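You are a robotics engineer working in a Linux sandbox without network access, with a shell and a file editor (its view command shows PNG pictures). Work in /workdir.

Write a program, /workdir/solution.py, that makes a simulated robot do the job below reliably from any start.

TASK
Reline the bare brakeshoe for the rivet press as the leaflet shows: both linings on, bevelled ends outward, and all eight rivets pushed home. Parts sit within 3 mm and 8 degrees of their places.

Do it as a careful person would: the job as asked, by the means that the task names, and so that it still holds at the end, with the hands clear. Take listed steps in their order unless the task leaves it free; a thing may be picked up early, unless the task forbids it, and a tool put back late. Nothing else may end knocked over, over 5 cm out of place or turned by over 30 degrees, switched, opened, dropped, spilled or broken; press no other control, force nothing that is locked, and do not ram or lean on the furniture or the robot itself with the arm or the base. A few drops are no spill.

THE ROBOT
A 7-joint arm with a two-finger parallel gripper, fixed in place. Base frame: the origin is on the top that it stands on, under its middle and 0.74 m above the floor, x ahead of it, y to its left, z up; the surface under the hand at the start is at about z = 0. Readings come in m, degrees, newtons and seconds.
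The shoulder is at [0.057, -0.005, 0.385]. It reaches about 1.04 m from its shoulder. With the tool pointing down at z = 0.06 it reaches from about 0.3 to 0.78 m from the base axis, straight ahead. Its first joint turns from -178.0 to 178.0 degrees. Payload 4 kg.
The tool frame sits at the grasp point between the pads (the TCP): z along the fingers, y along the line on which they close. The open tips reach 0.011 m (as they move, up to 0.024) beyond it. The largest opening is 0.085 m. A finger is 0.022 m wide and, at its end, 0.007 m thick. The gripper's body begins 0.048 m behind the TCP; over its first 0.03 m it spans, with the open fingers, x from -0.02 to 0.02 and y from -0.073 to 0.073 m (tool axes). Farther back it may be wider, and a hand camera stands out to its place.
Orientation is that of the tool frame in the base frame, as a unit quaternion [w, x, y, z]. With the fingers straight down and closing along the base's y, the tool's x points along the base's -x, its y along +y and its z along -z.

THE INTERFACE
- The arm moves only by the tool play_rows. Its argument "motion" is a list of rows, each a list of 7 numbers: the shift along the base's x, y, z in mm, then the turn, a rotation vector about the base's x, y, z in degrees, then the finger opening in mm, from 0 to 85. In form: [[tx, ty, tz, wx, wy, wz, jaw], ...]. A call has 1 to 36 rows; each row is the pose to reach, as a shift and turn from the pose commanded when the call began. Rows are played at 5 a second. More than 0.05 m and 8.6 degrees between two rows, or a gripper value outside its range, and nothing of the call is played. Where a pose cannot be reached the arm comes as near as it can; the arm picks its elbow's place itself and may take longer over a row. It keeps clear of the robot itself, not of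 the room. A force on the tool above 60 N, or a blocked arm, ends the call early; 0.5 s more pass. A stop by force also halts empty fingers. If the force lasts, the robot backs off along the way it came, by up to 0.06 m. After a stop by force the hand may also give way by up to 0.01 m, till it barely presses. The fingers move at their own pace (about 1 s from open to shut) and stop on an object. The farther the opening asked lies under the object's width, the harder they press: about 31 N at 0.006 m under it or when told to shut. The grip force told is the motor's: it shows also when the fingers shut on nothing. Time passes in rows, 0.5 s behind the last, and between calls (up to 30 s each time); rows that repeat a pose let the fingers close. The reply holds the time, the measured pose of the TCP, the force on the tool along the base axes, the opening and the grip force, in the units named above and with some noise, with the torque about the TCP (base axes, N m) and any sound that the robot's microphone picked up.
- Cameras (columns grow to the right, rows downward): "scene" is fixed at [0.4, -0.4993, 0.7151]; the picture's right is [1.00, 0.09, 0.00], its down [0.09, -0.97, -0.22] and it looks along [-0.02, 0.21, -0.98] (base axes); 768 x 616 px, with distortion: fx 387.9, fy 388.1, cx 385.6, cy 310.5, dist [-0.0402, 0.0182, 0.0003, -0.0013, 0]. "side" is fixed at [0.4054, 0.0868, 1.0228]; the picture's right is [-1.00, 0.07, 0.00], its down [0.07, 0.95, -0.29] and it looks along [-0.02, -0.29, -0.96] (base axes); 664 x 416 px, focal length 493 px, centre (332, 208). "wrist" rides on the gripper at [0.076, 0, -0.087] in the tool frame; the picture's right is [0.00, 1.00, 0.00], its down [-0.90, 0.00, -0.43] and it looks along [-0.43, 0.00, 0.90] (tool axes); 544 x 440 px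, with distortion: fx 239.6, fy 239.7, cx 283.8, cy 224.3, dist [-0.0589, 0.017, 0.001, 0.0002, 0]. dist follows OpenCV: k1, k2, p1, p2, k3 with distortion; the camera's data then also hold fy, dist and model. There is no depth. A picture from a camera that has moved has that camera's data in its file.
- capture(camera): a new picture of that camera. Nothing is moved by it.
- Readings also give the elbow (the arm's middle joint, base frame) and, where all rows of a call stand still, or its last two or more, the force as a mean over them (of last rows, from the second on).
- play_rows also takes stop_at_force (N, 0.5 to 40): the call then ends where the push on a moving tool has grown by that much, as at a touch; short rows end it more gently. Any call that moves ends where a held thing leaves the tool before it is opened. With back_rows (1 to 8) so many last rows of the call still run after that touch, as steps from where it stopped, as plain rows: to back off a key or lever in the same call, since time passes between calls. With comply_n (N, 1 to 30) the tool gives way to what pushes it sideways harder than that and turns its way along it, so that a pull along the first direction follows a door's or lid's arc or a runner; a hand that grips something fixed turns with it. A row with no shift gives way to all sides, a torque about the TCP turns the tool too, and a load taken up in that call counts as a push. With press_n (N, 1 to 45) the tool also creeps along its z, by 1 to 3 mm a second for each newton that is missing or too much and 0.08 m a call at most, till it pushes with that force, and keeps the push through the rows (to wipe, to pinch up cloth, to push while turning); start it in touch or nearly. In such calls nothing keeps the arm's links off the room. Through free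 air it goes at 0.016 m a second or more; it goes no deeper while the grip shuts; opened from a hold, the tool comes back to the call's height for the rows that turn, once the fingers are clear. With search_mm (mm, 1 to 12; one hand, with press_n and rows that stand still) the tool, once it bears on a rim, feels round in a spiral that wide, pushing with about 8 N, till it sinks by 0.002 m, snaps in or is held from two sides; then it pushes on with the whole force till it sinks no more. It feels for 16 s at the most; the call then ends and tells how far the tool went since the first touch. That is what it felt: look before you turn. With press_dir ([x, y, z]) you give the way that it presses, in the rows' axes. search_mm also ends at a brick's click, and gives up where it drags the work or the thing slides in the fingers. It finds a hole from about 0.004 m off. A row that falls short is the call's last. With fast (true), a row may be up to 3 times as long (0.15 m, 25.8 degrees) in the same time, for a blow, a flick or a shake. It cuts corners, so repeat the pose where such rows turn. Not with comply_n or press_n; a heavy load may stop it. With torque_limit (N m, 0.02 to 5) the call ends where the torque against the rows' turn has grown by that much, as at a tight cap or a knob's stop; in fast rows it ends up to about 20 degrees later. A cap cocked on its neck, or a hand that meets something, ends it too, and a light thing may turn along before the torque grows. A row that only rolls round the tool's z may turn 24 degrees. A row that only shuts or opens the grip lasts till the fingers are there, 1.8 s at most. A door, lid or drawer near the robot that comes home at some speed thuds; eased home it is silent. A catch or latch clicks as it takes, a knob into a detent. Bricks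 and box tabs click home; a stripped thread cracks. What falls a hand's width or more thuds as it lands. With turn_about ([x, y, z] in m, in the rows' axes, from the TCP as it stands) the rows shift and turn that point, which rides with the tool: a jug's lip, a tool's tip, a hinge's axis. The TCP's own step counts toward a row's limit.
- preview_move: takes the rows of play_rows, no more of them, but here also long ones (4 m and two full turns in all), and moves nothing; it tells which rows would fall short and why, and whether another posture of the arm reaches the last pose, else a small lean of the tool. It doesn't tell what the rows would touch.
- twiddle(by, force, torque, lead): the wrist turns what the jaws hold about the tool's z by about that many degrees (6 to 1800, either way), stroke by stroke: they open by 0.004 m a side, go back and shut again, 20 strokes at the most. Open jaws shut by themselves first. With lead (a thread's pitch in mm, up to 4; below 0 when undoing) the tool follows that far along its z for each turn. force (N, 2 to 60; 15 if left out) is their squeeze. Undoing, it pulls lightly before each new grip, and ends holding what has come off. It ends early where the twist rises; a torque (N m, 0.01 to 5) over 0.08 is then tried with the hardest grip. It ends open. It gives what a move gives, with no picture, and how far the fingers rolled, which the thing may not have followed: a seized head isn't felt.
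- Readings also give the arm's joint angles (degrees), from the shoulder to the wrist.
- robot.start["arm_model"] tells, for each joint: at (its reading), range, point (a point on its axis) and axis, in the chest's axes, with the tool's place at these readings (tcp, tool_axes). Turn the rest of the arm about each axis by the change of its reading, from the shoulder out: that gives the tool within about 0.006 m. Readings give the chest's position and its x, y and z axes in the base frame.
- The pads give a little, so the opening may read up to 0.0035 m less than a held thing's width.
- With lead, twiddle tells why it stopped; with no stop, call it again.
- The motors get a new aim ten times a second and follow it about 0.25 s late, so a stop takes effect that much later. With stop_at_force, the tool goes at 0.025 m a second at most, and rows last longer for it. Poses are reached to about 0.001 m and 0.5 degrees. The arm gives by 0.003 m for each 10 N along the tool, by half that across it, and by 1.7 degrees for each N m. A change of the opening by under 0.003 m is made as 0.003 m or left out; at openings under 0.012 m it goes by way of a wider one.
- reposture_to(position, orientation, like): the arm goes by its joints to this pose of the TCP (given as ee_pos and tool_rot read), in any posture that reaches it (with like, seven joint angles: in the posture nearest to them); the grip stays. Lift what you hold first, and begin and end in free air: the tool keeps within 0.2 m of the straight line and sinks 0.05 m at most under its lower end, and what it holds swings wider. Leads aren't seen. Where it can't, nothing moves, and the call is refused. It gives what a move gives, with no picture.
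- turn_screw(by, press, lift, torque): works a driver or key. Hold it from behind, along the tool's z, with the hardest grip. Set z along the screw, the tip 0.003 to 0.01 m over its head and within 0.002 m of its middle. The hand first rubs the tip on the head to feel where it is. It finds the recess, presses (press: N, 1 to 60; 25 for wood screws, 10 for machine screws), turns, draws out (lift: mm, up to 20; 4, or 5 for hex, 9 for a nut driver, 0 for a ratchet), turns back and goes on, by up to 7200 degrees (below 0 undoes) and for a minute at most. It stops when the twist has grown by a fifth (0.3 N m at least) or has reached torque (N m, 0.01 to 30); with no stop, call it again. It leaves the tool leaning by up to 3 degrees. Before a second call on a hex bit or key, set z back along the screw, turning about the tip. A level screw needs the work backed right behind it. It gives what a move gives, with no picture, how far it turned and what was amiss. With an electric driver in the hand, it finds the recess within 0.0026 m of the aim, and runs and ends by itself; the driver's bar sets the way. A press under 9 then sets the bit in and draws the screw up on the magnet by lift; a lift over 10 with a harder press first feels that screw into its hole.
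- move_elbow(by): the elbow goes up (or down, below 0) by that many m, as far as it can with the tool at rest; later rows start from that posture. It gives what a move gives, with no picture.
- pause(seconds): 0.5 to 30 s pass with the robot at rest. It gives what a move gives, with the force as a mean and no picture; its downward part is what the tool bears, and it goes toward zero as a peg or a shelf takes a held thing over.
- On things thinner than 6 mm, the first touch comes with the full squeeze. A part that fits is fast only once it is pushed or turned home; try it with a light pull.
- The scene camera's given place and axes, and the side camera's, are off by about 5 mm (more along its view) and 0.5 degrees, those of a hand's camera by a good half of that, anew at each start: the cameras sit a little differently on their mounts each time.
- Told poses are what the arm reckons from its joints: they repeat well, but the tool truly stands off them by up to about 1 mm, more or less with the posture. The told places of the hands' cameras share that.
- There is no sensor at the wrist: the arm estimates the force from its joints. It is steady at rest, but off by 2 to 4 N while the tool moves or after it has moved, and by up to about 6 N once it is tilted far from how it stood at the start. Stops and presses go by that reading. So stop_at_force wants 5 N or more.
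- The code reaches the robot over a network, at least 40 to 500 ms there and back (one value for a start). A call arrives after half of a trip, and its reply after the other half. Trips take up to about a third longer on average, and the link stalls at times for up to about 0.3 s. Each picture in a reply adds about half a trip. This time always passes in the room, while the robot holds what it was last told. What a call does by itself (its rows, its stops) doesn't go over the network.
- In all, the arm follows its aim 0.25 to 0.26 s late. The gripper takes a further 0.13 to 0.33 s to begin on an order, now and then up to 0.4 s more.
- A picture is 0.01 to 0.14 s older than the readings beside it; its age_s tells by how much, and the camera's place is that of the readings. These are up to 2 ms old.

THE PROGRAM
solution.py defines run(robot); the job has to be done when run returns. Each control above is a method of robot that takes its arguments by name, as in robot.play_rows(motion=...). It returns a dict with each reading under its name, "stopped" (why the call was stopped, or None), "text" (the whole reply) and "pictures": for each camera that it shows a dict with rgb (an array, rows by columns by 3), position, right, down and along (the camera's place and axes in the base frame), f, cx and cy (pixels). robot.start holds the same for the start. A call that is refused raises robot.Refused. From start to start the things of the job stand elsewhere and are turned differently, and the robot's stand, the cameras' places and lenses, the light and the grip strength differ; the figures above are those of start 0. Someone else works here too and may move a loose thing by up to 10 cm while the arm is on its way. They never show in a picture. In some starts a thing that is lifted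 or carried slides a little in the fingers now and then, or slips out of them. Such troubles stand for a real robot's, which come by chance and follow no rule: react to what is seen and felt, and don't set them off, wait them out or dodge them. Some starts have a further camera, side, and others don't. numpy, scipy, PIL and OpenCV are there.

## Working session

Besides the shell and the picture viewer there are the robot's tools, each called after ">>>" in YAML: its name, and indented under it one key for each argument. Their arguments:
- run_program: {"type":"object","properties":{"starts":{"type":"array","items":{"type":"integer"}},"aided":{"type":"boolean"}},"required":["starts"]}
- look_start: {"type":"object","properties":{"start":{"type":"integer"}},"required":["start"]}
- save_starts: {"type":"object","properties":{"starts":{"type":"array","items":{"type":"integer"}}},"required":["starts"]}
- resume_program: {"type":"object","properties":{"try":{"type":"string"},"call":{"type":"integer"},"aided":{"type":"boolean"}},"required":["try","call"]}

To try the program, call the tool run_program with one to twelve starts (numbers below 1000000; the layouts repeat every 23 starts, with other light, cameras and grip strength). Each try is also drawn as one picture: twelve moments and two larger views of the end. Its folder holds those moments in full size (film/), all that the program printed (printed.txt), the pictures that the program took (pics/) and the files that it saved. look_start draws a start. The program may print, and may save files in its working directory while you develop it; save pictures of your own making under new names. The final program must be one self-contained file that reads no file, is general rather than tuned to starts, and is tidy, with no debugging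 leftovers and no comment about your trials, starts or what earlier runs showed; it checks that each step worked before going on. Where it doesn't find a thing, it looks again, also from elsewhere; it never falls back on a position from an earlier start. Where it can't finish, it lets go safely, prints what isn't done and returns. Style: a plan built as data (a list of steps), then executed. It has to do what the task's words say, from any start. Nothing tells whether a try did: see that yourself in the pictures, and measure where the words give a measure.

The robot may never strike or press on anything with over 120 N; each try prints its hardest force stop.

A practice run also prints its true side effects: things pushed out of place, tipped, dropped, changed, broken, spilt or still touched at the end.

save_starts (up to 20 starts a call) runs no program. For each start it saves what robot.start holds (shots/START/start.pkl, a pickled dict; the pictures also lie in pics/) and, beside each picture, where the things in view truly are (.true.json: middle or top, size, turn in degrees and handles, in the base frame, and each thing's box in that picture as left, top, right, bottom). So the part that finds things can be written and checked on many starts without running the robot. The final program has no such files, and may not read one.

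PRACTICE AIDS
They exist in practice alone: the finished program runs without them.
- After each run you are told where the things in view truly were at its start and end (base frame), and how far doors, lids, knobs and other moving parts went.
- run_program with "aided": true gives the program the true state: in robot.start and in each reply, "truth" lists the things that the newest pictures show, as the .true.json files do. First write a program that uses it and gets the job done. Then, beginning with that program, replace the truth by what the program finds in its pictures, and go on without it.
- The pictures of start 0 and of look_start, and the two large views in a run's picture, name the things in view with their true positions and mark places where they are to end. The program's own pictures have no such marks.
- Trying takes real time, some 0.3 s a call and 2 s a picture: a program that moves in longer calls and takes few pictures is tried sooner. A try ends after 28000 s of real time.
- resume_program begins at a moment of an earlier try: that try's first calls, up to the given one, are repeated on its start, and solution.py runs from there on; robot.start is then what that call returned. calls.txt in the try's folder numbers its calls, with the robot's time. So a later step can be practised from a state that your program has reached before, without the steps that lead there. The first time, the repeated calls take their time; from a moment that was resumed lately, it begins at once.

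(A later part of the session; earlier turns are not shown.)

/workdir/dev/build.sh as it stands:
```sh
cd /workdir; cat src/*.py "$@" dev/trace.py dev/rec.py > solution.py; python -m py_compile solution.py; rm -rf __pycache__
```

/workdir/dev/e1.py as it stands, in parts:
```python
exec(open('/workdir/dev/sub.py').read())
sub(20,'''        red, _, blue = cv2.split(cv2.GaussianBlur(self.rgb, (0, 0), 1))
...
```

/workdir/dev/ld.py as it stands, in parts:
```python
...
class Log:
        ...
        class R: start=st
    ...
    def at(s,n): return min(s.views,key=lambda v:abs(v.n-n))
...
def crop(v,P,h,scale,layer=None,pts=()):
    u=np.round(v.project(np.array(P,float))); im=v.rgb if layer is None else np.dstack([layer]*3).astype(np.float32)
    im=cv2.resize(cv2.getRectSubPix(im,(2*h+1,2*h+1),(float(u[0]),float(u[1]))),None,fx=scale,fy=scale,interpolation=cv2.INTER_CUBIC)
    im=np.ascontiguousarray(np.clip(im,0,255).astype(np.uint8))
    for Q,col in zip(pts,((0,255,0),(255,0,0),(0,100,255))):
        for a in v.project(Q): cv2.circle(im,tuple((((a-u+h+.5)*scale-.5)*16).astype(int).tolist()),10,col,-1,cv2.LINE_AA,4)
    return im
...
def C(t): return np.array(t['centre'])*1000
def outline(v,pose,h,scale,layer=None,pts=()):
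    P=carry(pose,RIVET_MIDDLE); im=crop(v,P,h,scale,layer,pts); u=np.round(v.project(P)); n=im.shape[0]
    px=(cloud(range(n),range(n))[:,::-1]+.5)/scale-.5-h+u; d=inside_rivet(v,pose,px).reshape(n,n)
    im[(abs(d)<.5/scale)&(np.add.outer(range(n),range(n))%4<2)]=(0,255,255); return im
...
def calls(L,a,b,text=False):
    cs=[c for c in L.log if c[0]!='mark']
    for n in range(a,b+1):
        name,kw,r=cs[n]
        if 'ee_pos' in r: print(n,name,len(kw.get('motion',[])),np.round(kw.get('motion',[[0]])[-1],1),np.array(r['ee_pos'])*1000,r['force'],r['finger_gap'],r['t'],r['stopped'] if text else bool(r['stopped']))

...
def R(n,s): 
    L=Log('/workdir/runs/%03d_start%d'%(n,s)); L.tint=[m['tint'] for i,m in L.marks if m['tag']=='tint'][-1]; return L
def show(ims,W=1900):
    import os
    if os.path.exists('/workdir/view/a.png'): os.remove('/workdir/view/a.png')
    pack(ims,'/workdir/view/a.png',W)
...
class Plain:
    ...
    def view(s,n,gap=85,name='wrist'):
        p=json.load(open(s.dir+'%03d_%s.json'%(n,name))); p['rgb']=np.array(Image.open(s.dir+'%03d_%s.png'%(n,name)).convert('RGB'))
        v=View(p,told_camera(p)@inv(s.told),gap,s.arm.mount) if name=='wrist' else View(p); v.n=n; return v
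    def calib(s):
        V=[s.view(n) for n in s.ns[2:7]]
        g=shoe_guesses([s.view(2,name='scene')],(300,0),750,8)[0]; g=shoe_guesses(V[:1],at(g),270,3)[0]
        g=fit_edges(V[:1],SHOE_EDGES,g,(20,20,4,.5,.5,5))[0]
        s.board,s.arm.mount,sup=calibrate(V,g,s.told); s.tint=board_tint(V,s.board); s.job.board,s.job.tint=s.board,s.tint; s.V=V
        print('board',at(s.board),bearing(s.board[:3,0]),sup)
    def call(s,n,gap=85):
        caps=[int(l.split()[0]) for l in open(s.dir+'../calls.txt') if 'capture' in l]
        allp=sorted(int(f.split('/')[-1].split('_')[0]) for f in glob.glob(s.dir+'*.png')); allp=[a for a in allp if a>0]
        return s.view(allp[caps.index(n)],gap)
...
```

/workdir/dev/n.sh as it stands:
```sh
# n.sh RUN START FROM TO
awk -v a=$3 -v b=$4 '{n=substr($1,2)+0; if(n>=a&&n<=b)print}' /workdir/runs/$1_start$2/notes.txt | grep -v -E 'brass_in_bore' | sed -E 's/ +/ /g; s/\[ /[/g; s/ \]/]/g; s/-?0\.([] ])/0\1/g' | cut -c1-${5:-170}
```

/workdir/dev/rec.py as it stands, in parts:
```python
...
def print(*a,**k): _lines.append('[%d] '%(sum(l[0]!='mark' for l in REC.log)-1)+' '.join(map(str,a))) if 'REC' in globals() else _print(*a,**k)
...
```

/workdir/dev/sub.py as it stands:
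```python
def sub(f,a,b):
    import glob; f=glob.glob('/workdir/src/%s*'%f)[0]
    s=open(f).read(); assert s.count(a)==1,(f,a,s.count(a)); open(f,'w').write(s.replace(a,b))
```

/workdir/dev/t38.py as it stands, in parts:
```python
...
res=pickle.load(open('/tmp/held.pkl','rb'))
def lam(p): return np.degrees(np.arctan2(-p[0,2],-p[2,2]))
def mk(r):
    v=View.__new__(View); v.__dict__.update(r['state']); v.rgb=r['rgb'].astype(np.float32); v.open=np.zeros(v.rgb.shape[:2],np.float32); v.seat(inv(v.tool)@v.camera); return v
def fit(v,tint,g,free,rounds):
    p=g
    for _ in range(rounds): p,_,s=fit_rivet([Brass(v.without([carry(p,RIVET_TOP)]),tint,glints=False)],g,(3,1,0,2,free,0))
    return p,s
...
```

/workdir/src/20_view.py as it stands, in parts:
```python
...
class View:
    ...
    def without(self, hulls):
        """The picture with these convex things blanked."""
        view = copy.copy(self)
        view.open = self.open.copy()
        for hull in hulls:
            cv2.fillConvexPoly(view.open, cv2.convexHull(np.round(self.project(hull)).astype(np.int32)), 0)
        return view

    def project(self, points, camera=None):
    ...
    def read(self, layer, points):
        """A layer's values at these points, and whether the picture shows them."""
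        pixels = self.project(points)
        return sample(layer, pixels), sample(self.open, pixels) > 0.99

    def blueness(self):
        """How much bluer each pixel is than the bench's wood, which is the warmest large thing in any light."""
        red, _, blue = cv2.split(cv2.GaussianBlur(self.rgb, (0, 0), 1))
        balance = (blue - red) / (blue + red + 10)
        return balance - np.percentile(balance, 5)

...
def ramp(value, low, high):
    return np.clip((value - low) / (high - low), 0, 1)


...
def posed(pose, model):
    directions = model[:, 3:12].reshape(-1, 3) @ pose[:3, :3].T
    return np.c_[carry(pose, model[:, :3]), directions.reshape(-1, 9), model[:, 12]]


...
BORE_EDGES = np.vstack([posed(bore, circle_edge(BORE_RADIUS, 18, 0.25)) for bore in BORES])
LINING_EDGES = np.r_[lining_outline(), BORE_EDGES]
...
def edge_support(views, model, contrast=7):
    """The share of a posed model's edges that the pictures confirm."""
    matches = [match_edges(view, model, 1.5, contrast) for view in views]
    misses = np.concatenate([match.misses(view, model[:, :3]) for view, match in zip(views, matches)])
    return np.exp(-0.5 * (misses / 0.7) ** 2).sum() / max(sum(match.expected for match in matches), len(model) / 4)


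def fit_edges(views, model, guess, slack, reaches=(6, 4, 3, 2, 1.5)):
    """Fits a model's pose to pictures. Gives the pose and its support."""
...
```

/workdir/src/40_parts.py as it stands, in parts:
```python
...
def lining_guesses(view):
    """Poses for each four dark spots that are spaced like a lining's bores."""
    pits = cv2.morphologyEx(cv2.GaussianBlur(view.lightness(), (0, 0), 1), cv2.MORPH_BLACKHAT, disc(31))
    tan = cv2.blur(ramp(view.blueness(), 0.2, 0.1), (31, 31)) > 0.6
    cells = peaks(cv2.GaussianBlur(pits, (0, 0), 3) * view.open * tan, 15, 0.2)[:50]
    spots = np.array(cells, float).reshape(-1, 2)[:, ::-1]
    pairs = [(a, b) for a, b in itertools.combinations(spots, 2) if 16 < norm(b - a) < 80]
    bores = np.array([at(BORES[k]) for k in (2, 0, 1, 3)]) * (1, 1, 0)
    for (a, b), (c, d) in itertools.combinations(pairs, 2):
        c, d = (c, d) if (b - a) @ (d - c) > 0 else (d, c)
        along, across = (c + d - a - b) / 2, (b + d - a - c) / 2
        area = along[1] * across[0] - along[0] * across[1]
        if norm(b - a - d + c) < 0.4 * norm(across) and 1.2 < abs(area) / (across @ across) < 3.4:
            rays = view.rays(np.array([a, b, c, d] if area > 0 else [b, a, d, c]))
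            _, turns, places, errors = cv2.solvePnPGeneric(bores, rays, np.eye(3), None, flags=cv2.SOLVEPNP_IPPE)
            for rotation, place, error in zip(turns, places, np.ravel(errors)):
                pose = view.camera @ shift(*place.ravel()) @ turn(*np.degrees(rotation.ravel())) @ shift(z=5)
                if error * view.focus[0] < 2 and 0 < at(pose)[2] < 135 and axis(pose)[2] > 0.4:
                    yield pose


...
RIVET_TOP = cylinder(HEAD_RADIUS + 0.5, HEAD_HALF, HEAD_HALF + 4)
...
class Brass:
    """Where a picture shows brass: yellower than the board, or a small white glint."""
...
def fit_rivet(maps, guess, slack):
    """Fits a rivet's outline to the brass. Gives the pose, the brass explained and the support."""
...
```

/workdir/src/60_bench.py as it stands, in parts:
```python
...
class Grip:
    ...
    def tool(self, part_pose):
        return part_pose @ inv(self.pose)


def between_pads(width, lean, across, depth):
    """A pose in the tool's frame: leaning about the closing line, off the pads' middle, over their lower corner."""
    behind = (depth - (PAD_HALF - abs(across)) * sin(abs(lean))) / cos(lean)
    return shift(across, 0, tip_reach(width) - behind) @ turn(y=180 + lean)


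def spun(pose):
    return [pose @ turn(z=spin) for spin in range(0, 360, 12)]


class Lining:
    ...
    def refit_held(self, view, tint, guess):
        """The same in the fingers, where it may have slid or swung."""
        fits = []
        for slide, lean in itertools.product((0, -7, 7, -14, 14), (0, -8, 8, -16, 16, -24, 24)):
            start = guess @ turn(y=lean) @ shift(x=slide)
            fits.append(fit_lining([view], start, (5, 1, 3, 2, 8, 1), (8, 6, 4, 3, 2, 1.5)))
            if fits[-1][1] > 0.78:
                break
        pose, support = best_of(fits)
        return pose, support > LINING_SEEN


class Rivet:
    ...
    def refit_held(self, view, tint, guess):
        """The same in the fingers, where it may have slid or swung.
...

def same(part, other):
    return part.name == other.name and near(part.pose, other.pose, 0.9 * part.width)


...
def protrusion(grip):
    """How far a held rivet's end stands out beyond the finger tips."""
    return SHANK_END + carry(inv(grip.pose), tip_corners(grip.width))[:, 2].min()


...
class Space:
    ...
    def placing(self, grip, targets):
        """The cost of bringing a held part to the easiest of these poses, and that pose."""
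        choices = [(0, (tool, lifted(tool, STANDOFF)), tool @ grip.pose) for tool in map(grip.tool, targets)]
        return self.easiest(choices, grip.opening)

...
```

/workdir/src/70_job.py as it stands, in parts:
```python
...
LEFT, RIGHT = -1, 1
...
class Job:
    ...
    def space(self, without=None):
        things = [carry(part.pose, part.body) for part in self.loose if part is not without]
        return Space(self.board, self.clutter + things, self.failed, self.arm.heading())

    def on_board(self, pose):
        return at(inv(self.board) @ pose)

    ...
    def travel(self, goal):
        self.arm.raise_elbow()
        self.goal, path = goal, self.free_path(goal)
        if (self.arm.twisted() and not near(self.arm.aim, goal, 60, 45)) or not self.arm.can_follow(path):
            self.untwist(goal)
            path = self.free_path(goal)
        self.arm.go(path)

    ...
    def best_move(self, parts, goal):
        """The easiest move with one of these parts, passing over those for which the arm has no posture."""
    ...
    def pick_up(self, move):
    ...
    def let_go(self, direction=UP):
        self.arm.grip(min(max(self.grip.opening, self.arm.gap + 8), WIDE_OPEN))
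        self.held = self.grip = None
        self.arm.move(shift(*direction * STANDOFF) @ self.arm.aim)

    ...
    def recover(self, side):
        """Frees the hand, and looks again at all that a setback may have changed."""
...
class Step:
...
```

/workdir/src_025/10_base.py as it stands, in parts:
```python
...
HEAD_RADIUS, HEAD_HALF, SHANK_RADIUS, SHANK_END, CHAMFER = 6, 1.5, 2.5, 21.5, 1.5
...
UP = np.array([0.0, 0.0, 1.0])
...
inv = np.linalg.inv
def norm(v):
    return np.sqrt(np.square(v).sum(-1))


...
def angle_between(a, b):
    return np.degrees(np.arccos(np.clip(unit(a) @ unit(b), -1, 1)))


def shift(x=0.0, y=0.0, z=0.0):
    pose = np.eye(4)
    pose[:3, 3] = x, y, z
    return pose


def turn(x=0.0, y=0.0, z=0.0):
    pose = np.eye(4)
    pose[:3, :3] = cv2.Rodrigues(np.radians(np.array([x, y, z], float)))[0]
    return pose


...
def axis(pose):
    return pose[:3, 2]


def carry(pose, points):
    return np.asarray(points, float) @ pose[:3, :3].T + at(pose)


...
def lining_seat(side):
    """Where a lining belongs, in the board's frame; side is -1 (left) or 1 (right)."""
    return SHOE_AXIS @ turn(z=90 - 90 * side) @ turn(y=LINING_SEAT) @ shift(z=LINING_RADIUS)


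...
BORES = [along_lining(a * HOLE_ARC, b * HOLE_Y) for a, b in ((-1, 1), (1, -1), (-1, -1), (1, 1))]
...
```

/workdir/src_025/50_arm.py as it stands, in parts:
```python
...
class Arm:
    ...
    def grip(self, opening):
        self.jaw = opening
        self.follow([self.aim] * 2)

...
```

```bash
cd /workdir && cat > dev/e2.py <<'EOF'
exec(open('/workdir/dev/sub.py').read())
s=open('/workdir/src/60_bench.py').read()
a=s.index('''        """The same in the fingers, where it may have slid or swung.

        The head's top'''); b=s.index("def same(")
s=s[:a]+'''        """The same in the fingers, where it may have slid. One that has swung counts as lost: its lean is too unsure.

        The head's top mirrors the light, so it is left out where enough else is in view.
        """
        pose, slant = guess, angle_between(axis(guess), at(view.camera) - at(guess))
        for _ in range(2):
            topless = view.without([carry(pose, RIVET_TOP)])
            brass = Brass(topless, tint, glints=False) if slant > 28 else Brass(view, tint)
            pose, _, support = fit_rivet([brass], guess, (3, 1, 0, 2, 0, 0))
        free = fit_rivet([brass], guess, (3, 1, 0, 2, 5, 0))[0]
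        swung = slant < 66 and angle_between(axis(free), axis(guess)) > 11
        return pose, support > 0.4 and not swung


'''+s[b:]
open('/workdir/src/60_bench.py','w').write(s)
sub(40,"""    tan = cv2.blur(ramp(view.blueness(), 0.2, 0.1), (31, 31)) > 0.6
""","""    warm = ramp(view.blueness(), 0.2, 0.1)
    tan = np.maximum(cv2.blur(warm, (31, 31)), cv2.blur(warm, (9, 9))) > 0.6
""")
EOF
python dev/e2.py; cat > dev/t39.py <<'EOF'
exec(open('/workdir/dev/t38.py').read().split('def one')[0])
def one(r):
    v=mk(r); p,ok=Rivet(r['guess']).refit_held(v,r['tint'],r['guess']); return ok
with Pool(2) as P: o=P.map(one,res)
print([(r['run'],r['n'],round(lam(inv(r['state']['tool'])@r['guess']))) for r,k in zip(res,o) if not k])
P=Plain(26,108); P.calib(); v=P.call(365,12.3)
for l in (16,22): print(Rivet(np.eye(4)).refit_held(v,P.tint,v.tool@between_pads(12,l,l/4,5.5+l/30))[1])
import re
for d in sorted(glob.glob('runs/01[34]_*')+glob.glob('runs/02[45]_*')):
    N=[l for l in open(d+'/notes.txt') if ('left the tool' in l and '!!' not in l) or 'not in the fingers' in l]
    if not N: continue
    L=Log(d); cs=[c for c in L.log if c[0]!='mark']; B=inv(L.board)
    for l in N:
        n=int(re.match(r'\[(\d+)\]',l).group(1)); print(d[5:],n,l.split()[2],carry(B,np.array(cs[n][2]['ee_pos'])*1000).round())
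for r,s in ((14,24),(25,70)):
    L=R(r,s); W=[v for v in L.views if v.tool is not None]; print([len(list(lining_guesses(v))) for v in W[6:14]])
EOF
OMP_NUM_THREADS=1 python dev/t39.py
```

```text
[]
board [215.25 428.16  -0.1 ] -90.09565415110785 0.9166666666666666
False
True
014_start27 142 rivet [  2. 112.  69.]
014_start27 226 lining [ 53.  -0. 129.]
024_start46 55 lining [-223. -106.  114.]
024_start46 80 lining [-72.  85. 159.]
024_start46 109 lining [-50.  93.  69.]
024_start46 275 lining [263. -36.  78.]
024_start58 147 rivet [-229.  102.  110.]
024_start59 82 rivet [-131.    2.  143.]
024_start59 174 rivet [-167.   23.   75.]
024_start61 214 rivet [239. 103. 115.]
025_start59 217 lining [327. -23. 135.]
025_start72 56 lining [-219.  -13.  116.]
025_start74 260 rivet [120. 147. 110.]
025_start79 109 rivet [-235.  106.  123.]
025_start79 319 rivet [112.   2. 147.]
[4, 8, 33, 10, 43, 25, 6, 17]
[10, 21, 16, 27, 18, 43, 33, 18]
```

```bash
cd /workdir && cat > dev/t40.py <<'EOF'
exec(open('/workdir/dev/t38.py').read().split('def one')[0])
P=Plain(26,108); P.calib(); ims=[]
v=P.call(357,23); print('pick tool',at(inv(P.board)@v.tool),angle_between(axis(v.tool),-UP)); ims.append(crop(v,carry(v.tool,(10,0,35)),70,3))
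cases=[(P.call(n,12.3),P.tint,16) for n in (365,378,393)]+[(mk(r),r['tint'],round(lam(inv(r['state']['tool'])@r['guess']))) for r in res[100::70]]
for v,tint,l in cases:
    g=v.tool@between_pads(12,l,l/4,5.5+l/30); row=[]
    for s in range(-20,61,10):
        p,gain,sup=fit_rivet([Brass(v,tint,False)],g@turn(y=s),(3,1,1,2,0,0)); row.append('%d:%.0f'%(l+s,gain))
    print(*row)
    p,sup=fit(v,tint,g,0,2); ims.append(outline(v,p,35,6))
show(ims)
EOF
OMP_NUM_THREADS=1 python dev/t40.py
```

```text
board [215.25 428.16  -0.1 ] -90.09565415110785 0.9166666666666666
pick tool [155.46   6.15  75.93] 14.358631966020301
-4:111 6:157 16:200 26:242 36:278 46:298 56:242 66:286 76:275
-4:178 6:216 16:256 26:290 36:317 46:299 56:243 66:272 76:296
-4:327 6:354 16:375 26:398 36:409 46:371 56:311 66:373 76:407
8:340 18:376 28:400 38:378 48:360 58:340 68:342 78:348 88:360
2:346 12:387 22:419 32:416 42:387 52:361 62:352 72:366 82:381
2:356 12:398 22:428 32:432 42:404 52:373 62:366 72:379 82:395
20:76 30:50 40:34 50:14 60:-18 70:-46 80:-62 90:-52 100:-30
```

View /workdir/view/a.png

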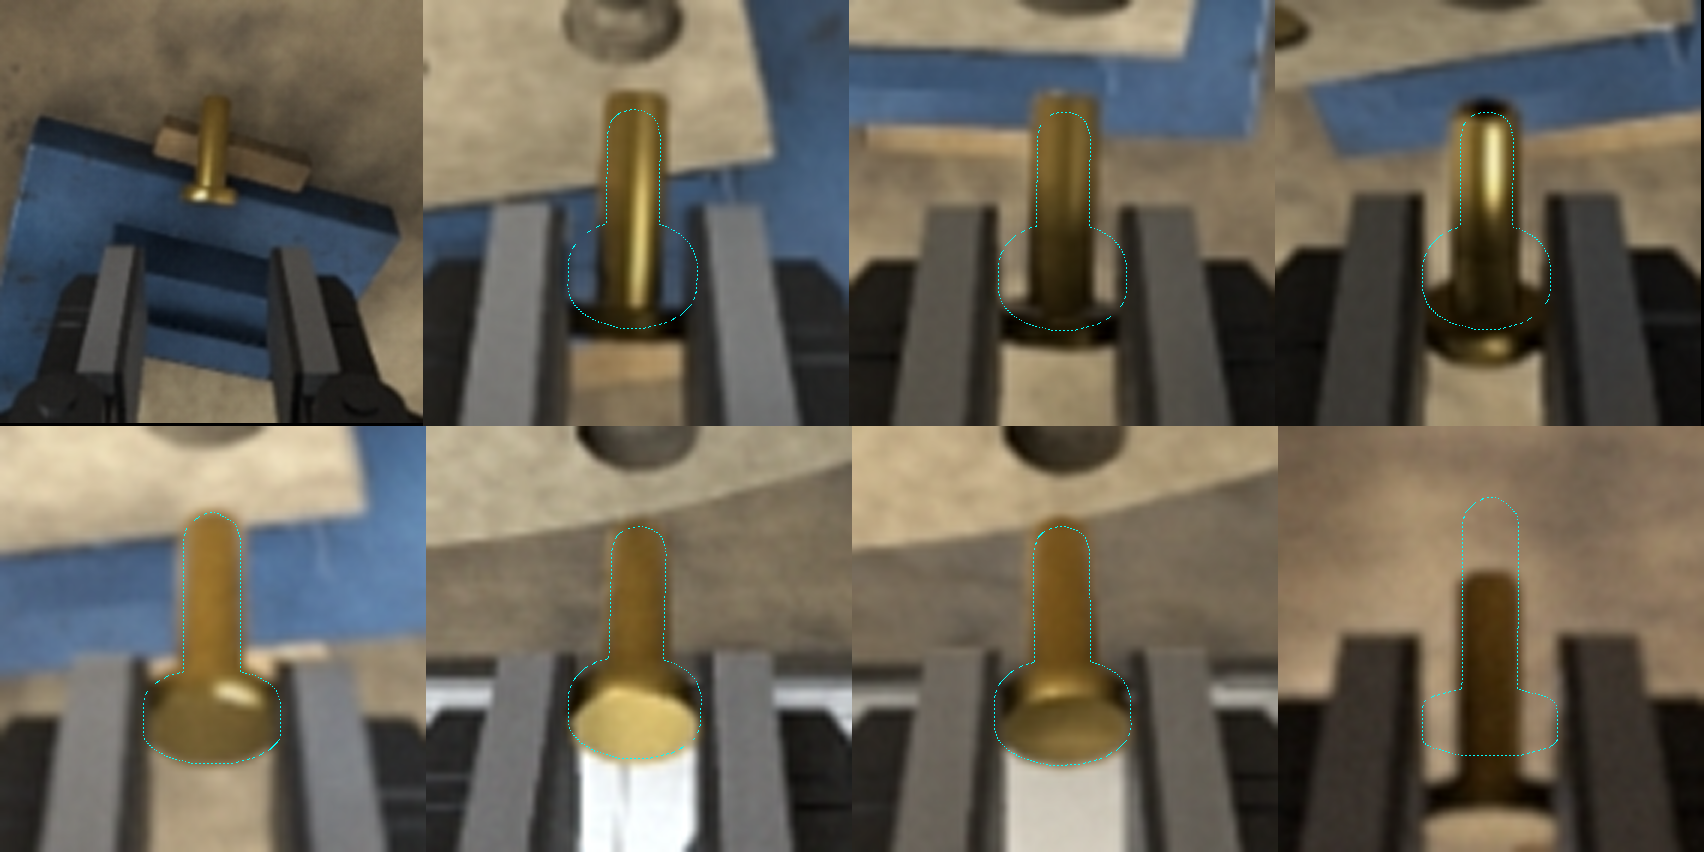

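```bash
cd /workdir && cat > dev/drops.py <<'EOF'

# ---- development: let rivets fall over the shoe, then do the job
import random as _random
def drop_rivet(job, side, bore):
    rng=_random.Random(int(abs(at(job.board)[0]*1000))+side*10+bore)
    mouth=job.board@lining_seat(side)@BORES[bore]
    def goal(grip): return spun(mouth@shift(z=SHANK_END-10)) if protrusion(grip)>10.5 and not grip.rough else []
    parts=[p for p in job.loose if isinstance(p,Rivet) and p.stands and job.on_board(p.pose)[0]*side>200]
    move=job.best_move(parts,goal)
    if move is None or move.stop: return
    job.pick_up(move)
    target=job.space().placing(job.grip,goal(job.grip))[1]
    tool=job.grip.tool(target@shift(z=24)); k=rng.choice((0,0,1))
    off=job.board[:3,:3]@np.array([side*rng.uniform(0,50),rng.uniform(0,25),rng.uniform(0,25)])*k
    job.travel(shift(*off)@tool); job.let_go(); print('DROPPED',side,bore,job.on_board(job.arm.tool))
    job.recover(side); job.failed.clear()
Job.drop_rivet=drop_rivet
_seq=PLAN[:3]
for _s in (LEFT,RIGHT): _seq+=[Step(Job.lay_lining,_s)]+[Step(Job.drop_rivet,_s,b) for b in range(4)]
PLAN=_seq+[s for s in PLAN if s not in _seq]
SEARCH_AREAS=SEARCH_AREAS[:6]
_choose=Job.choose
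def choose(s,*a):
    try: return _choose(s,*a)
    except Setback as e:
        if 'within reach' in str(e): raise RuntimeError(e)
        raise
Job.choose=choose
TRIES=4
EOF
sh dev/build.sh dev/drops.py
```

```text
(no output)
```

>>> run_program:
  starts: [100,5010,5021,5059,5053,5087]
  aided: true

```text
start 100: the program ran to its end; ended at 820 s after 461 calls; force stops 0; side effects: none; picture: runs/033_start100/film.png
truly, at the start (base frame, m): brake lining middle [0.213, 0.626, 0.023], turned 30.0 degrees; lining rivet middle [0.401, 0.619, 0.024], turned -51.0 degrees; lining rivet middle [0.305, 0.68, 0.024], turned 93.0 degrees; lining rivet middle [0.443, 0.663, 0.024], turned 85.0 degrees; lining rivet middle [0.351, 0.669, 0.024], turned 58.0 degrees; brake lining middle [0.236, 0.098, 0.023], turned 93.0 degrees; lining rivet middle [0.387, 0.067, 0.024], turned 99.0 degrees; lining rivet middle [0.454, 0.019, 0.012], turned -20.0 degrees; lining rivet middle [0.363, -0.016, 0.024], turned 150.0 degrees; lining rivet middle [0.319, -0.002, 0.024], turned 149.0 degrees; lining leaflet middle [0.576, 0.338, 0.133], turned -89.0 degrees; lining board middle [0.305, 0.33, 0.011], turned -90.0 degrees; bare brakeshoe middle [0.265, 0.33, 0.054], turned -90.0 degrees
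truly, at the end (base frame, m): brake lining middle [0.265, 0.393, 0.081], turned 90.0 degrees; lining rivet middle [0.252, 0.645, 0.017], turned 50.0 degrees; lining rivet middle [0.293, 0.518, 0.017], turned 172.0 degrees; lining rivet middle [0.246, 0.52, 0.017], turned 26.0 degrees; lining rivet middle [0.249, 0.376, 0.102], turned -141.0 degrees; brake lining middle [0.265, 0.267, 0.081], turned -90.0 degrees; lining rivet middle [0.29, 0.118, 0.017], turned -3.0 degrees; lining rivet middle [0.273, 0.182, 0.028], turned -46.0 degrees; lining rivet middle [0.228, 0.157, 0.017], turned -70.0 degrees; lining rivet middle [0.265, 0.108, 0.017], turned 178.0 degrees; lining leaflet middle [0.576, 0.338, 0.133], turned -89.0 degrees; lining board middle [0.305, 0.33, 0.011], turned -90.0 degrees; bare brakeshoe middle [0.265, 0.33, 0.054], turned -90.0 degrees

start 5010: the program ran to its end; ended at 2132 s after 1017 calls; force stops 0; side effects: none; picture: runs/033_start5010/film.png
truly, at the start (base frame, m): brake lining middle [0.255, 0.614, 0.023], turned 37.0 degrees; lining rivet middle [0.296, 0.518, 0.024], turned 67.0 degrees; lining rivet middle [0.328, 0.522, 0.024], turned -5.0 degrees; lining rivet middle [0.458, 0.51, 0.005], turned -101.0 degrees; lining rivet middle [0.407, 0.627, 0.024], turned -179.0 degrees; brake lining middle [0.23, 0.016, 0.023], turned -90.0 degrees; lining rivet middle [0.396, -0.013, 0.024], turned -10.0 degrees; lining rivet middle [0.389, 0.043, 0.024], turned -22.0 degrees; lining rivet middle [0.346, 0.001, 0.024], turned 144.0 degrees; lining rivet middle [0.433, 0.001, 0.024], turned -158.0 degrees; bare brakeshoe middle [0.265, 0.28, 0.054], turned -90.0 degrees; lining board middle [0.305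, 0.28, 0.011], turned -90.0 degrees; lining leaflet middle [0.58, 0.28, 0.133], turned -90.0 degrees
truly, at the end (base frame, m): brake lining middle [0.264, 0.344, 0.081], turned 90.0 degrees; lining rivet middle [0.25, 0.37, 0.064], turned -151.0 degrees; lining rivet middle [0.28, 0.313, 0.088], turned 56.0 degrees; lining rivet middle [0.28, 0.37, 0.064], turned 151.0 degrees; lining rivet middle [0.25, 0.313, 0.088], turned -78.0 degrees; brake lining middle [0.265, 0.217, 0.081], turned -90.0 degrees; lining rivet middle [0.28, 0.191, 0.064], turned -103.0 degrees; lining rivet middle [0.25, 0.191, 0.064], turned -115.0 degrees; lining rivet middle [0.25, 0.248, 0.088], turned 173.0 degrees; lining rivet middle [0.28, 0.248, 0.088], turned -101.0 degrees; bare brakeshoe middle [0.265, 0.28, 0.054], turned -90.0 degrees; lining board middle [0.305, 0.28, 0.011], turned -90.0 degrees; lining leaflet middle [0.58, 0.28, 0.133], turned -90.0 degrees

start 5021: the program ran to its end; ended at 493 s after 317 calls; force stops 0; side effects: none; picture: runs/033_start5021/film.png
truly, at the start (base frame, m): brake lining middle [0.219, 0.626, 0.019], turned -134.0 degrees; lining rivet middle [0.331, 0.535, 0.024], turned -52.0 degrees; lining rivet middle [0.346, 0.601, 0.024], turned -128.0 degrees; lining rivet middle [0.414, 0.546, 0.024], turned -112.0 degrees; lining rivet middle [0.384, 0.59, 0.024], turned -81.0 degrees; brake lining middle [0.23, 0.016, 0.023], turned -90.0 degrees; lining rivet middle [0.393, 0.038, 0.024], turned 166.0 degrees; lining rivet middle [0.374, -0.065, 0.024], turned 79.0 degrees; lining rivet middle [0.329, -0.094, 0.005], turned -151.0 degrees; lining rivet middle [0.262, -0.079, 0.024], turned 87.0 degrees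; bare brakeshoe middle [0.265, 0.28, 0.054], turned -90.0 degrees; lining board middle [0.305, 0.28, 0.011], turned -90.0 degrees
truly, at the end (base frame, m): brake lining middle [0.265, 0.343, 0.081], turned 90.0 degrees; lining rivet middle [0.338, 0.395, 0.017], turned -66.0 degrees; lining rivet middle [0.266, 0.602, 0.017], turned -96.0 degrees; lining rivet middle [0.257, 0.539, 0.017], turned 161.0 degrees; lining rivet middle [0.297, 0.436, 0.022], turned -75.0 degrees; brake lining middle [0.15, 0.111, 0.019], turned -51.0 degrees; lining rivet middle [0.393, 0.038, 0.024], turned 166.0 degrees; lining rivet middle [0.374, -0.065, 0.024], turned 79.0 degrees; lining rivet middle [0.329, -0.094, 0.005], turned -151.0 degrees; lining rivet middle [0.262, -0.079, 0.024], turned 87.0 degrees; bare brakeshoe middle [0.265, 0.28, 0.054], turned -90.0 degrees; lining board middle [0.305, 0.28, 0.011], turned -90.0 degrees; blue shorts middle [0.296, -0.224, 0.033], its own corners (two of the hem, then the upper outer ends) [[0.287, -0.276, 0.001], [0.404, -0.271, 0.001], [0.418, -0.163, 0.003], [0.269, -0.136, 0.003]], the middle of its top edge [0.374, -0.207, 0.001], 18% lying open; lining leaflet middle [0.565, 0.234, 0.133], turned -88.0 degrees
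CRASH ).f_code.co_name; r=f(*a,**k); globals()['_who']=who
                                            ~^^^^^^^^
  File "solution.py", line 1749, in choose
    if 'within reach' in str(e): raise RuntimeError(e)
                                 ^^^^^^^^^^^^^^^^^^^^^
RuntimeError: no lining is within reach

start 5059: the program ran to its end; ended at 961 s after 507 calls; force stops 0; side effects: none; picture: runs/033_start5059/film.png
truly, at the start (base frame, m): brake lining middle [0.561, 0.284, 0.021], turned 69.0 degrees; lining rivet middle [0.639, 0.076, 0.024], turned 58.0 degrees; lining rivet middle [0.737, 0.155, 0.024], turned -116.0 degrees; lining rivet middle [0.708, 0.142, 0.024], turned -73.0 degrees; lining rivet middle [0.634, 0.155, 0.024], turned 91.0 degrees; brake lining middle [0.174, -0.152, 0.023], turned -135.0 degrees; lining rivet middle [0.268, -0.247, 0.024], turned -124.0 degrees; lining rivet middle [0.279, -0.281, 0.024], turned 175.0 degrees; lining rivet middle [0.135, -0.254, 0.012], turned -154.0 degrees; lining rivet middle [0.174, -0.259, 0.024], turned -70.0 degrees; lining leaflet middle [0.556, -0.242, 0.133], turned -135.0 degrees; bare brakeshoe middle [0.385, 0.011, 0.054], turned -135.0 degrees; lining board middle [0.414, -0.018, 0.011], turned -135.0 degrees
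truly, at the end (base frame, m): brake lining middle [0.431, 0.055, 0.081], turned 45.0 degrees; lining rivet middle [0.407, 0.045, 0.102], turned 88.0 degrees; lining rivet middle [0.516, 0.153, 0.017], turned -44.0 degrees; lining rivet middle [0.583, 0.228, 0.017], turned -48.0 degrees; lining rivet middle [0.513, 0.118, 0.02], turned 7.0 degrees; brake lining middle [0.341, -0.034, 0.081], turned -135.0 degrees; lining rivet middle [0.261, -0.037, 0.017], turned 29.0 degrees; lining rivet middle [0.228, -0.166, 0.017], turned 94.0 degrees; lining rivet middle [0.245, -0.121, 0.017], turned -100.0 degrees; lining rivet middle [0.354, -0.078, 0.036], turned -96.0 degrees; lining leaflet middle [0.556, -0.242, 0.133], turned -135.0 degrees; bare brakeshoe middle [0.385, 0.01, 0.054], turned -135.0 degrees; lining board middle [0.414, -0.018, 0.011], turned -135.0 degrees

start 5053: the program ran to its end; ended at 921 s after 522 calls; force stops 0; side effects: none; picture: runs/033_start5053/film.png
truly, at the start (base frame, m): brake lining middle [0.133, 0.713, 0.017], turned 162.0 degrees; lining rivet middle [0.307, 0.693, 0.024], turned 127.0 degrees; lining rivet middle [0.4, 0.746, 0.012], turned 139.0 degrees; lining rivet middle [0.231, 0.711, 0.024], turned -113.0 degrees; lining rivet middle [0.233, 0.68, 0.024], turned -155.0 degrees; brake lining middle [0.18, 0.166, 0.023], turned -90.0 degrees; lining rivet middle [0.377, 0.104, 0.024], turned -155.0 degrees; lining rivet middle [0.306, 0.065, 0.012], turned -130.0 degrees; lining rivet middle [0.33, 0.168, 0.024], turned -103.0 degrees; lining rivet middle [0.269, 0.12, 0.024], turned 143.0 degrees; bare brakeshoe middle [0.215, 0.43, 0.054], turned -90.0 degrees; lining board middle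 [0.255, 0.43, 0.011], turned -90.0 degrees
truly, at the end (base frame, m): brake lining middle [0.209, 0.493, 0.081], turned 90.0 degrees; lining rivet middle [0.193, 0.461, 0.104], turned 69.0 degrees; lining rivet middle [0.204, 0.606, 0.017], turned -114.0 degrees; lining rivet middle [0.228, 0.6, 0.019], turned 0.0 degrees; lining rivet middle [0.223, 0.635, 0.017], turned 174.0 degrees; brake lining middle [0.215, 0.366, 0.081], turned -90.0 degrees; lining rivet middle [0.201, 0.254, 0.017], turned -42.0 degrees; lining rivet middle [0.265, 0.254, 0.017], turned 45.0 degrees; lining rivet middle [0.271, 0.409, 0.017], turned 147.0 degrees; lining rivet middle [0.201, 0.389, 0.102], turned 65.0 degrees; bare brakeshoe middle [0.215, 0.43, 0.054], turned -90.0 degrees; lining board middle [0.255, 0.43, 0.011], turned -90.0 degrees

start 5087: the program ran to its end; ended at 2522 s after 1284 calls; force stops 0; side effects: none; picture: runs/033_start5087/film.png
truly, at the start (base frame, m): brake lining middle [0.139, 0.443, 0.017], turned 51.0 degrees; lining rivet middle [0.295, 0.675, 0.024], turned -86.0 degrees; lining rivet middle [0.46, 0.673, 0.005], turned 98.0 degrees; lining rivet middle [0.355, 0.661, 0.024], turned 10.0 degrees; lining rivet middle [0.283, 0.635, 0.024], turned -118.0 degrees; brake lining middle [0.23, 0.066, 0.023], turned -90.0 degrees; lining rivet middle [0.452, 0.005, 0.012], turned -60.0 degrees; lining rivet middle [0.329, 0.107, 0.024], turned 51.0 degrees; lining rivet middle [0.441, 0.098, 0.024], turned -108.0 degrees; lining rivet middle [0.358, -0.039, 0.012], turned 39.0 degrees; bare brakeshoe middle [0.265, 0.33, 0.054], turned -90.0 degrees; lining board middle [0.305, 0.33, 0.011], turned -90.0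 degrees; lining leaflet middle [0.576, 0.329, 0.133], turned -89.0 degrees
truly, at the end (base frame, m): brake lining middle [0.266, 0.393, 0.081], turned 90.0 degrees; lining rivet middle [0.28, 0.42, 0.064], turned -103.0 degrees; lining rivet middle [0.25, 0.42, 0.064], turned 51.0 degrees; lining rivet middle [0.25, 0.363, 0.088], turned 33.0 degrees; lining rivet middle [0.25, 0.241, 0.064], turned 10.0 degrees; brake lining middle [0.265, 0.267, 0.081], turned -90.0 degrees; lining rivet middle [0.28, 0.298, 0.088], turned -94.0 degrees; lining rivet middle [0.28, 0.363, 0.088], turned -100.0 degrees; lining rivet middle [0.284, 0.256, 0.029], turned -27.0 degrees; bare brakeshoe middle [0.265, 0.33, 0.054], turned -90.0 degrees; lining board middle [0.305, 0.33, 0.011], turned -90.0 degrees
CRASH 1).f_code.co_name; r=f(*a,**k); globals()['_who']=who
                                            ~^^^^^^^^
  File "solution.py", line 1749, in choose
    if 'within reach' in str(e): raise RuntimeError(e)
                                 ^^^^^^^^^^^^^^^^^^^^^
RuntimeError: no rivet is within reach
```

```bash
cd /workdir; cat > dev/t41.py <<'EOF'
exec(open('/workdir/dev/ld.py').read())
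import re
for d in sorted(glob.glob('runs/%s_*'%sys.argv[1])):
    L=Log(d); B=inv(L.board); N=open(d+'/notes.txt').read().split('\n'); cs=[c for c in L.log if c[0]!='mark']; print('---',d)
    known=[]
    steps=[int(re.match(r'\[(\d+)\]',l).group(1)) for l in N if '== STEP' in l]
    for l in N:
        if 'DROPPED' in l:
            n=int(re.match(r'\[(\d+)\]',l).group(1)); e=min([s for s in steps if s>n]+[n+25])
            old=[C(t) for v in L.views if v.n<n for t in v.truth]; new={tuple(t['centre']):t for v in L.views if n<v.n<=e for t in v.truth if 'rivet' in t['name'] and min(norm(C(t)-o) for o in old)>2.5}
            print(l[:52],'->',*[(tuple(carry(B,C(t)).round().astype(int).tolist()),t['tilt']) for t in list(new.values())[-2:]])
        elif l and '>' not in l[:40] and '== STEP' not in l and 'preview_move' not in l and '!!' not in l and l[0]=='[': print('     ',l[:110])
EOF
OMP_NUM_THREADS=1 python dev/t41.py 033
```

```text
--- runs/033_start100
[80] DROPPED -1 0 [-69.6   3.7 202.5] -> ((-315, -14, 17), 81)
[113] DROPPED -1 1 [-128.3   13.   150.3] -> ((-188, 27, 17), 81)
[146] DROPPED -1 2 [-47.9  16.1 202.6] -> ((-43, -17, 102), 83)
[179] DROPPED -1 3 [-127.2  -17.2  150.9] -> ((-190, -20, 17), 81)
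[238] DROPPED 1 0 [ 44.   15.8 185.1] -> ((212, 25, 17), 81)
[270] DROPPED 1 1 [125.6 -14.  151.4] -> ((173, -37, 17), 81)
[303] DROPPED 1 2 [ 78.9  -2.  192. ] -> ((222, 0, 17), 81)
[335] DROPPED 1 3 [125.8  15.9 151.9] -> ((148, 8, 28), 76)
      [367] push rivet 1 left: the rivet is not home
      [398] push rivet 1 left: the rivet is not home
      [428] push rivet 1 left: the rivet is not home
      [458] push rivet 1 left: the rivet is not home
      [461] Not done: push rivet 1 left, insert rivet 2 left, push rivet 2 left, insert rivet 3 left, push rivet 3 l
--- runs/033_start5010
[83] DROPPED -1 0 [-58.6  -1.7 186.4] -> ((-208, -48, 17), 81)
[117] DROPPED -1 1 [-127.8   12.6  150.2] -> ((-215, 11, 24), 180)
[150] DROPPED -1 2 [-46.7  13.  184. ] -> ((-228, 82, 17), 81)
      [177] lay lining right: the lining is not where it was
[232] DROPPED 1 0 [ 47.4  16.6 184.1] -> ((143, 56, 17), 81)
[265] DROPPED 1 1 [126.8 -13.6 151.2] -> ((177, 0, 17), 81)
[298] DROPPED 1 2 [ 53.2   2.2 198.7] -> ((180, -52, 17), 81) ((217, 51, 17), 81)
[330] DROPPED 1 3 [125.6  15.6 151.8] -> ((190, 10, 17), 81)
      [500] insert rivet 3 left: the fingers met something beside the rivet
      [523] insert rivet 3 left: the fingers met something beside the rivet
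      [1016] The shoe is relined.
--- runs/033_start5021Traceback (most recent call last):
  File "/workdir/dev/t41.py", line 6, in <module>
    steps=[int(re.match(r'\[(\d+)\]',l).group(1)) for l in N if '== STEP' in l]
               ^^^^^^^^^^^^^^^^^^^^^^^^^^^^^^
AttributeError: 'NoneType' object has no attribute 'group'
```

```bash
cd /workdir && sed -i "s/N=open(d+'\/notes.txt').read().split('\\\\n');/N=[l for l in open(d+'\/notes.txt').read().split('\\\\n') if l[:1]=='['];/; s/sys.argv\[1\])):/sys.argv[1]))[int(sys.argv[2]):]:/" dev/t41.py; OMP_NUM_THREADS=1 python dev/t41.py 033 2
```

```text
--- runs/033_start5021
[83] DROPPED -1 0 [-46.4 -17.4 184.3] -> ((-259, -8, 17), 81)
      [117] lay lining left: stopped in row 17: the held thing left the tool; the commanded pose is now the measured
      [141] drop rivet 2 left: the rivet is not where it was
[167] DROPPED -1 1 [-174.4   30.   172.6] -> ((-156, 32, 22), 42)
[200] DROPPED -1 2 [-46.9  12.5 183.7] -> ((-116, 73, 17), 81)
      [225] drop rivet 4 left: the rivet is not where it was
      [317] Traceback (most recent call last):
--- runs/033_start5053
[83] DROPPED -1 0 [-46.  -17.7 184.3] -> ((-31, -13, 104), 56)
[117] DROPPED -1 1 [-127.1   12.8  151.4] -> ((-201, 14, 17), 81)
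[151] DROPPED -1 2 [-45.7  12.8 184.5] -> ((-170, 13, 19), 64)
[185] DROPPED -1 3 [-163.3   -0.2  159.2] -> ((-176, -11, 17), 81) ((-205, 8, 17), 81)
[277] DROPPED 1 0 [ 66.5  31.9 185. ] -> ((21, 56, 17), 81)
[309] DROPPED 1 1 [125.9 -15.2 152. ] -> ((176, -14, 17), 81)
[341] DROPPED 1 2 [ 44.2 -15.6 185. ] -> ((40, -13, 102), 78)
[374] DROPPED 1 3 [126.   15.1 152.5] -> ((176, 51, 17), 81)
      [404] push rivet 1 left: the arm fell short
      [435] push rivet 1 left: the arm fell short
      [489] push rivet 1 left: the arm fell short
      [519] push rivet 1 left: the arm fell short
      [522] Not done: push rivet 1 left, insert rivet 2 left, push rivet 2 left, insert rivet 3 left, push rivet 3 l
--- runs/033_start5059
[85] DROPPED -1 0 [-46.6 -17.5 183.7] -> ((-39, -9, 103), 78)
[120] DROPPED -1 1 [-128.6   12.7  150.1] -> ((-166, 15, 20), 99)
[156] DROPPED -1 2 [-81.2  23.8 200.9] -> ((-294, -13, 17), 81)
[191] DROPPED -1 3 [-158.5  -12.1  175.2] -> ((-193, -8, 17), 81)
[266] DROPPED 1 0 [ 90.4  40.  208.4] -> ((85, 40, 36), 0)
[299] DROPPED 1 1 [126.7 -12.9 151.1] -> ((121, -54, 17), 81)
[339] DROPPED 1 2 [ 46.6 -13.6 184.5] -> ((236, 13, 17), 81)
[371] DROPPED 1 3 [125.4  15.5 152. ] -> ((192, -6, 17), 81)
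      [404] push rivet 1 left: the rivet is not home
      [435] push rivet 1 left: the rivet is not home
      [466] push rivet 1 left: the rivet is not home
      [498] push rivet 1 left: the rivet is not home
      [502] Not done: push rivet 1 left, insert rivet 2 left, push rivet 2 left, insert rivet 3 left, push rivet 3 l
--- runs/033_start5087
[82] DROPPED -1 0 [-54.7   2.2 194.2] -> ((-208, 40, 17), 81)
[114] DROPPED -1 1 [-140.8   17.7  161.5] -> ((-195, -19, 17), 81)
[148] DROPPED -1 2 [-46.5  12.  184.4] -> ((-162, 28, 17), 85)
[208] DROPPED 1 0 [ 80.6  27.8 190.6] -> ((108, 80, 17), 81)
[240] DROPPED 1 1 [126.  -14.5 152. ] -> ((184, -62, 17), 81)
[273] DROPPED 1 2 [ 44.5 -15.2 184.9] -> ((31, -16, 104), 57)
[306] DROPPED 1 3 [125.9  15.7 151.5] -> ((269, 24, 17), 81)
      [417] insert rivet 2 left: stopped in row 3: the held thing left the tool; the commanded pose is now the measu
      [477] insert rivet 2 left: stopped in row 12: the held thing left the tool; the commanded pose is now the meas
      [544] insert rivet 2 left: the arm fell short
      [705] insert rivet 4 left: stopped in row 9: the held thing left the tool; the commanded pose is now the measu
      [800] push rivet 4 left: the arm fell short
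      [1012] push rivet 3 right: the rivet is not home
      [1042] push rivet 3 right: the rivet is not home
      [1173] insert rivet 3 right: stopped in row 3: the held thing left the tool; the commanded pose is now the mea
      [1273] Traceback (most recent call last):
```

```bash
cd /workdir && sh dev/n.sh 033 5021 60 135 150 | grep -v "survey \|fit_rivet"; sh dev/n.sh 033 5053 388 406 150; sh dev/n.sh 033 5087 790 801 150;  sh dev/n.sh 033 5087 535 545 150
```

```text
[61] inspect_load>refit_held [0.1 0 -0.1] [0.1 0 0.1] True sup 0.84
[63] lower>touch True left 8.7
[71] check_side>find_linings ['[0 0.1 0.4] [0 0.1 0.1]']
[71] confirm_shoe>fit_edges [-0.2 0.1 0] [0 0 0.2] sup 0.78
[71] check_side>misfit 0.27 0.41
[71] == STEP drop rivet 1 left t=101
[77] pick_up>touch False left 0.1
[78] pick_up>grip 0 gap 12.5
[79] pick_up>touch False left 0.0
[83] DROPPED -1 0 [-46.4 -17.4 184.3]
[101] travel>raise_elbow [25. 49. -58. 104. -137. -63. 81.] [48. 36. -18. 105. -168. -50 110]
[103] untwist>unwind [60 14. -2. 131. 2. 13. 79.]
[105] check_side>find_linings []
[105] confirm_shoe>fit_edges [0.6 0.1 0] [0 0 0] sup 0.51
[105] == STEP lay lining left t=161
[106] fetch>choose lining at [263.9 -34.6 35.1] tilt 1 cost 7.6 lam -35 w56 stop None j [51. 58. 0 137. 58. 25. 158.]
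[110] refit>fit_lining [-1.4 -0.9 -0.7] [0.4 0 0.1] sup 0.81
[112] pick_up>touch False left 0.1
[113] pick_up>grip 44 gap 55.9
[114] pick_up>touch False left 0.0
[115] travel>raise_elbow [93. 73. 60 140 -61. 38. -73.] [65. 54. 19. 139. 21. 18. -162.]
[117] !! play_rows 187.4 stopped in row 17: the held thing left the tool; the commanded pose is now the measured one []
[117] lay lining left: stopped in row 17: the held thing left the tool; the commanded pose is now the measured one
[131] travel>raise_elbow [29. 40 -52. 133. 62. 46. 29.] [54. 29. -17. 134. 40 28. 54.]
[394] check_side>find_linings ['[-0.3 -0.3 0.9] [0 0.3 -0.1]']
[394] confirm_shoe>fit_edges [0.1 0.3 0] [0 0 -0.1] sup 0.74
[394] check_side>misfit 0.68 1.16
[394] == STEP push rivet 1 left t=670
[397] push_rivet>touch True left 15.0
[399] push_rivet>touch True left 14.7
[402] push_rivet>touch False left 13.3
[404] push rivet 1 left: the arm fell short
[790] inspect_load>refit_held [0.4 0 0] [-0.4 0 0] True
[790] confirm_lining>fit_lining [0 -0.4 0] [0.1 0.2 0] sup 0.80
[792] insert_rivet>touch False left 0.1
[794] == STEP push rivet 4 left t=1670
[798] push_rivet>touch False left 9.3
[800] push rivet 4 left: the arm fell short
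[536] pick_up>touch False left 0.1
[537] pick_up>grip 0 gap 11.9
[538] pick_up>touch False left 0.1
[539] travel>raise_elbow [92. 64. 54. 94. 135. -46. -62.] [76. 54. 24. 94. 175. -36. -93.]
[540] untwist>unwind [77. 14. 20 132. 156. -15. -73.]
[542] untwist>unwind [83. 14. 26. 132. 151. -14. -68.]
[543] !! play_rows 1065.5 None ["out of reach, approached as far as the arm can: row 2 (row 2: the arm would meet the robot's body; short by 0.019 m a
[544] insert rivet 2 left: the arm fell short
```

```bash
cd /workdir && cat > dev/t42.py <<'EOF'
exec(open('/workdir/dev/ld.py').read())
L=R(33,5021); V=[v for v in L.views if v.n<=105][-2:]; seat=L.board@lining_seat(-1); print([v.n for v in V]); ims=[]
for vs in (V,V[:1],V[1:],[v for v in L.views if v.n<=71][-2:]):
    p,s=fit_edges(vs,LINING_EDGES,seat,(5,)*6); print(at(inv(seat)@p),s,edge_support(vs,posed(p,BORE_EDGES),20))
for v in V: ims.append(crop(v,at(seat),120,2,pts=[posed(seat,LINING_EDGES)[:,:3]]))
calls(L,98,105)
v=[v for v in L.views if v.n>117]; P=np.array([150,111,19.]); v=sorted(v,key=lambda v:norm(v.project(P)-(272,170)))[:2]; ims+=[x.rgb for x in v]
L=R(33,5087); calls(L,796,800); cs=[c for c in L.log if c[0]!='mark']; print(cs[798][2]['text'][:900])
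for s,n,q in ((5053,100,(-31,-13,104)),(100,165,(-43,-17,102)),(5059,105,(-39,-9,103)),(5087,1273,(74,19,29))):
    L=R(33,s); P=carry(L.board,q); vs=sorted([v for v in L.views if n-(18 if n<1000 else 100)<v.n<n+8],key=lambda v:norm(at(v.camera)-P)+norm(v.project(P)-(272,170))/2)[:2]; ims+=[crop(v,P,45,2.6) for v in vs]
show(ims,2100)
EOF
OMP_NUM_THREADS=1 python dev/t42.py
```

```text
[100, 105]
[-0.31  0.24  0.31] 0.6700831008279954 0.49602484806210356
[ 2.46 -0.32  2.  ] 0.8848566857263335 0.8186031738233076
[-0.28  0.43  0.73] 0.916599989195242 0.8186224787654333
[0.04 0.14 0.4 ] 0.8967332979049154 0.830980326893137
99 play_rows 12 [ 62.6  10.1  61.2 -19.4  38.2  46.2  85. ] [249.1 342.6 188. ] [0.6, -1.6, 0.0] 0.0852 146.1 False
101 move_elbow 0 [0] [249.6 342.5 187.7] [-0.2, -2.1, -0.6] 0.0852 148.3 False
102 play_rows 8 [  6.1   1.8  60.3  26.4 -16.   -0.2  85. ] [255.5 344.6 247.9] [0.1, -0.4, -1.2] 0.0852 150.6 False
103 reposture_to 0 [0] [248.5 348.2 247.6] [0.1, 0.3, -0.3] 0.0852 159.1 False
104 play_rows 6 [ 22.6 -32.3 -60.  -16.9   1.7  -1.1  85. ] [271.  315.8 188.3] [-1.1, -0.6, -0.5] 0.0852 160.8 False
796 play_rows 7 [ -2.1  -1.3  -4.1  -8.5 -23.4   1.6   0. ] [250.1 457.3 120.3] [0.7, -1.4, 1.8] 0.0 1672.5 False
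797 play_rows 18 [ -0.  -22.2 -33.3  -0.    0.   -0.    0. ] [249.4 440.2  94.2] [0.1, 3.5, 12.7] 0.0 1676.7 False
798 pause 0 [0] [249.4 440.2  94.2] [0.1, 3.3, 12.8] 0.0 1677.9 False
799 play_rows 5 [ 0.5 17.1 25.6 -0.3 -0.1 -0.2  0. ] [250.6 452.1 112.1] [0.8, 1.3, -0.3] 0.0 1679.5 False
800 pause 0 [0] [250.6 452.  112. ] [0.8, 1.1, -0.3] 0.0 1680.7 False
t: 1677.9
ee_pos: [0.2494, 0.4402, 0.0942]
tool_rot: [0.278, 0.926, -0.244, 0.074]
force: [0.1, 3.3, 12.8]
mean force: [0.04, 3.34, 12.65]
moment: [0.07, 0.58, -0.05]
finger_gap: 0.0
gripper_force: 14.4
joint angles: [72.4, 67.8, -0.7, 59.6, 10.1, 84.8, -106.2]
elbow: [0.1831, 0.3699, 0.5438]
chest position: [-0.0001, -0.0001, 0.3847]
chest axes: [[1.0, 0.0, 0.0001], [0.0, 1.0, 0.0002], [-0.0001, -0.0002, 1.0]]
```

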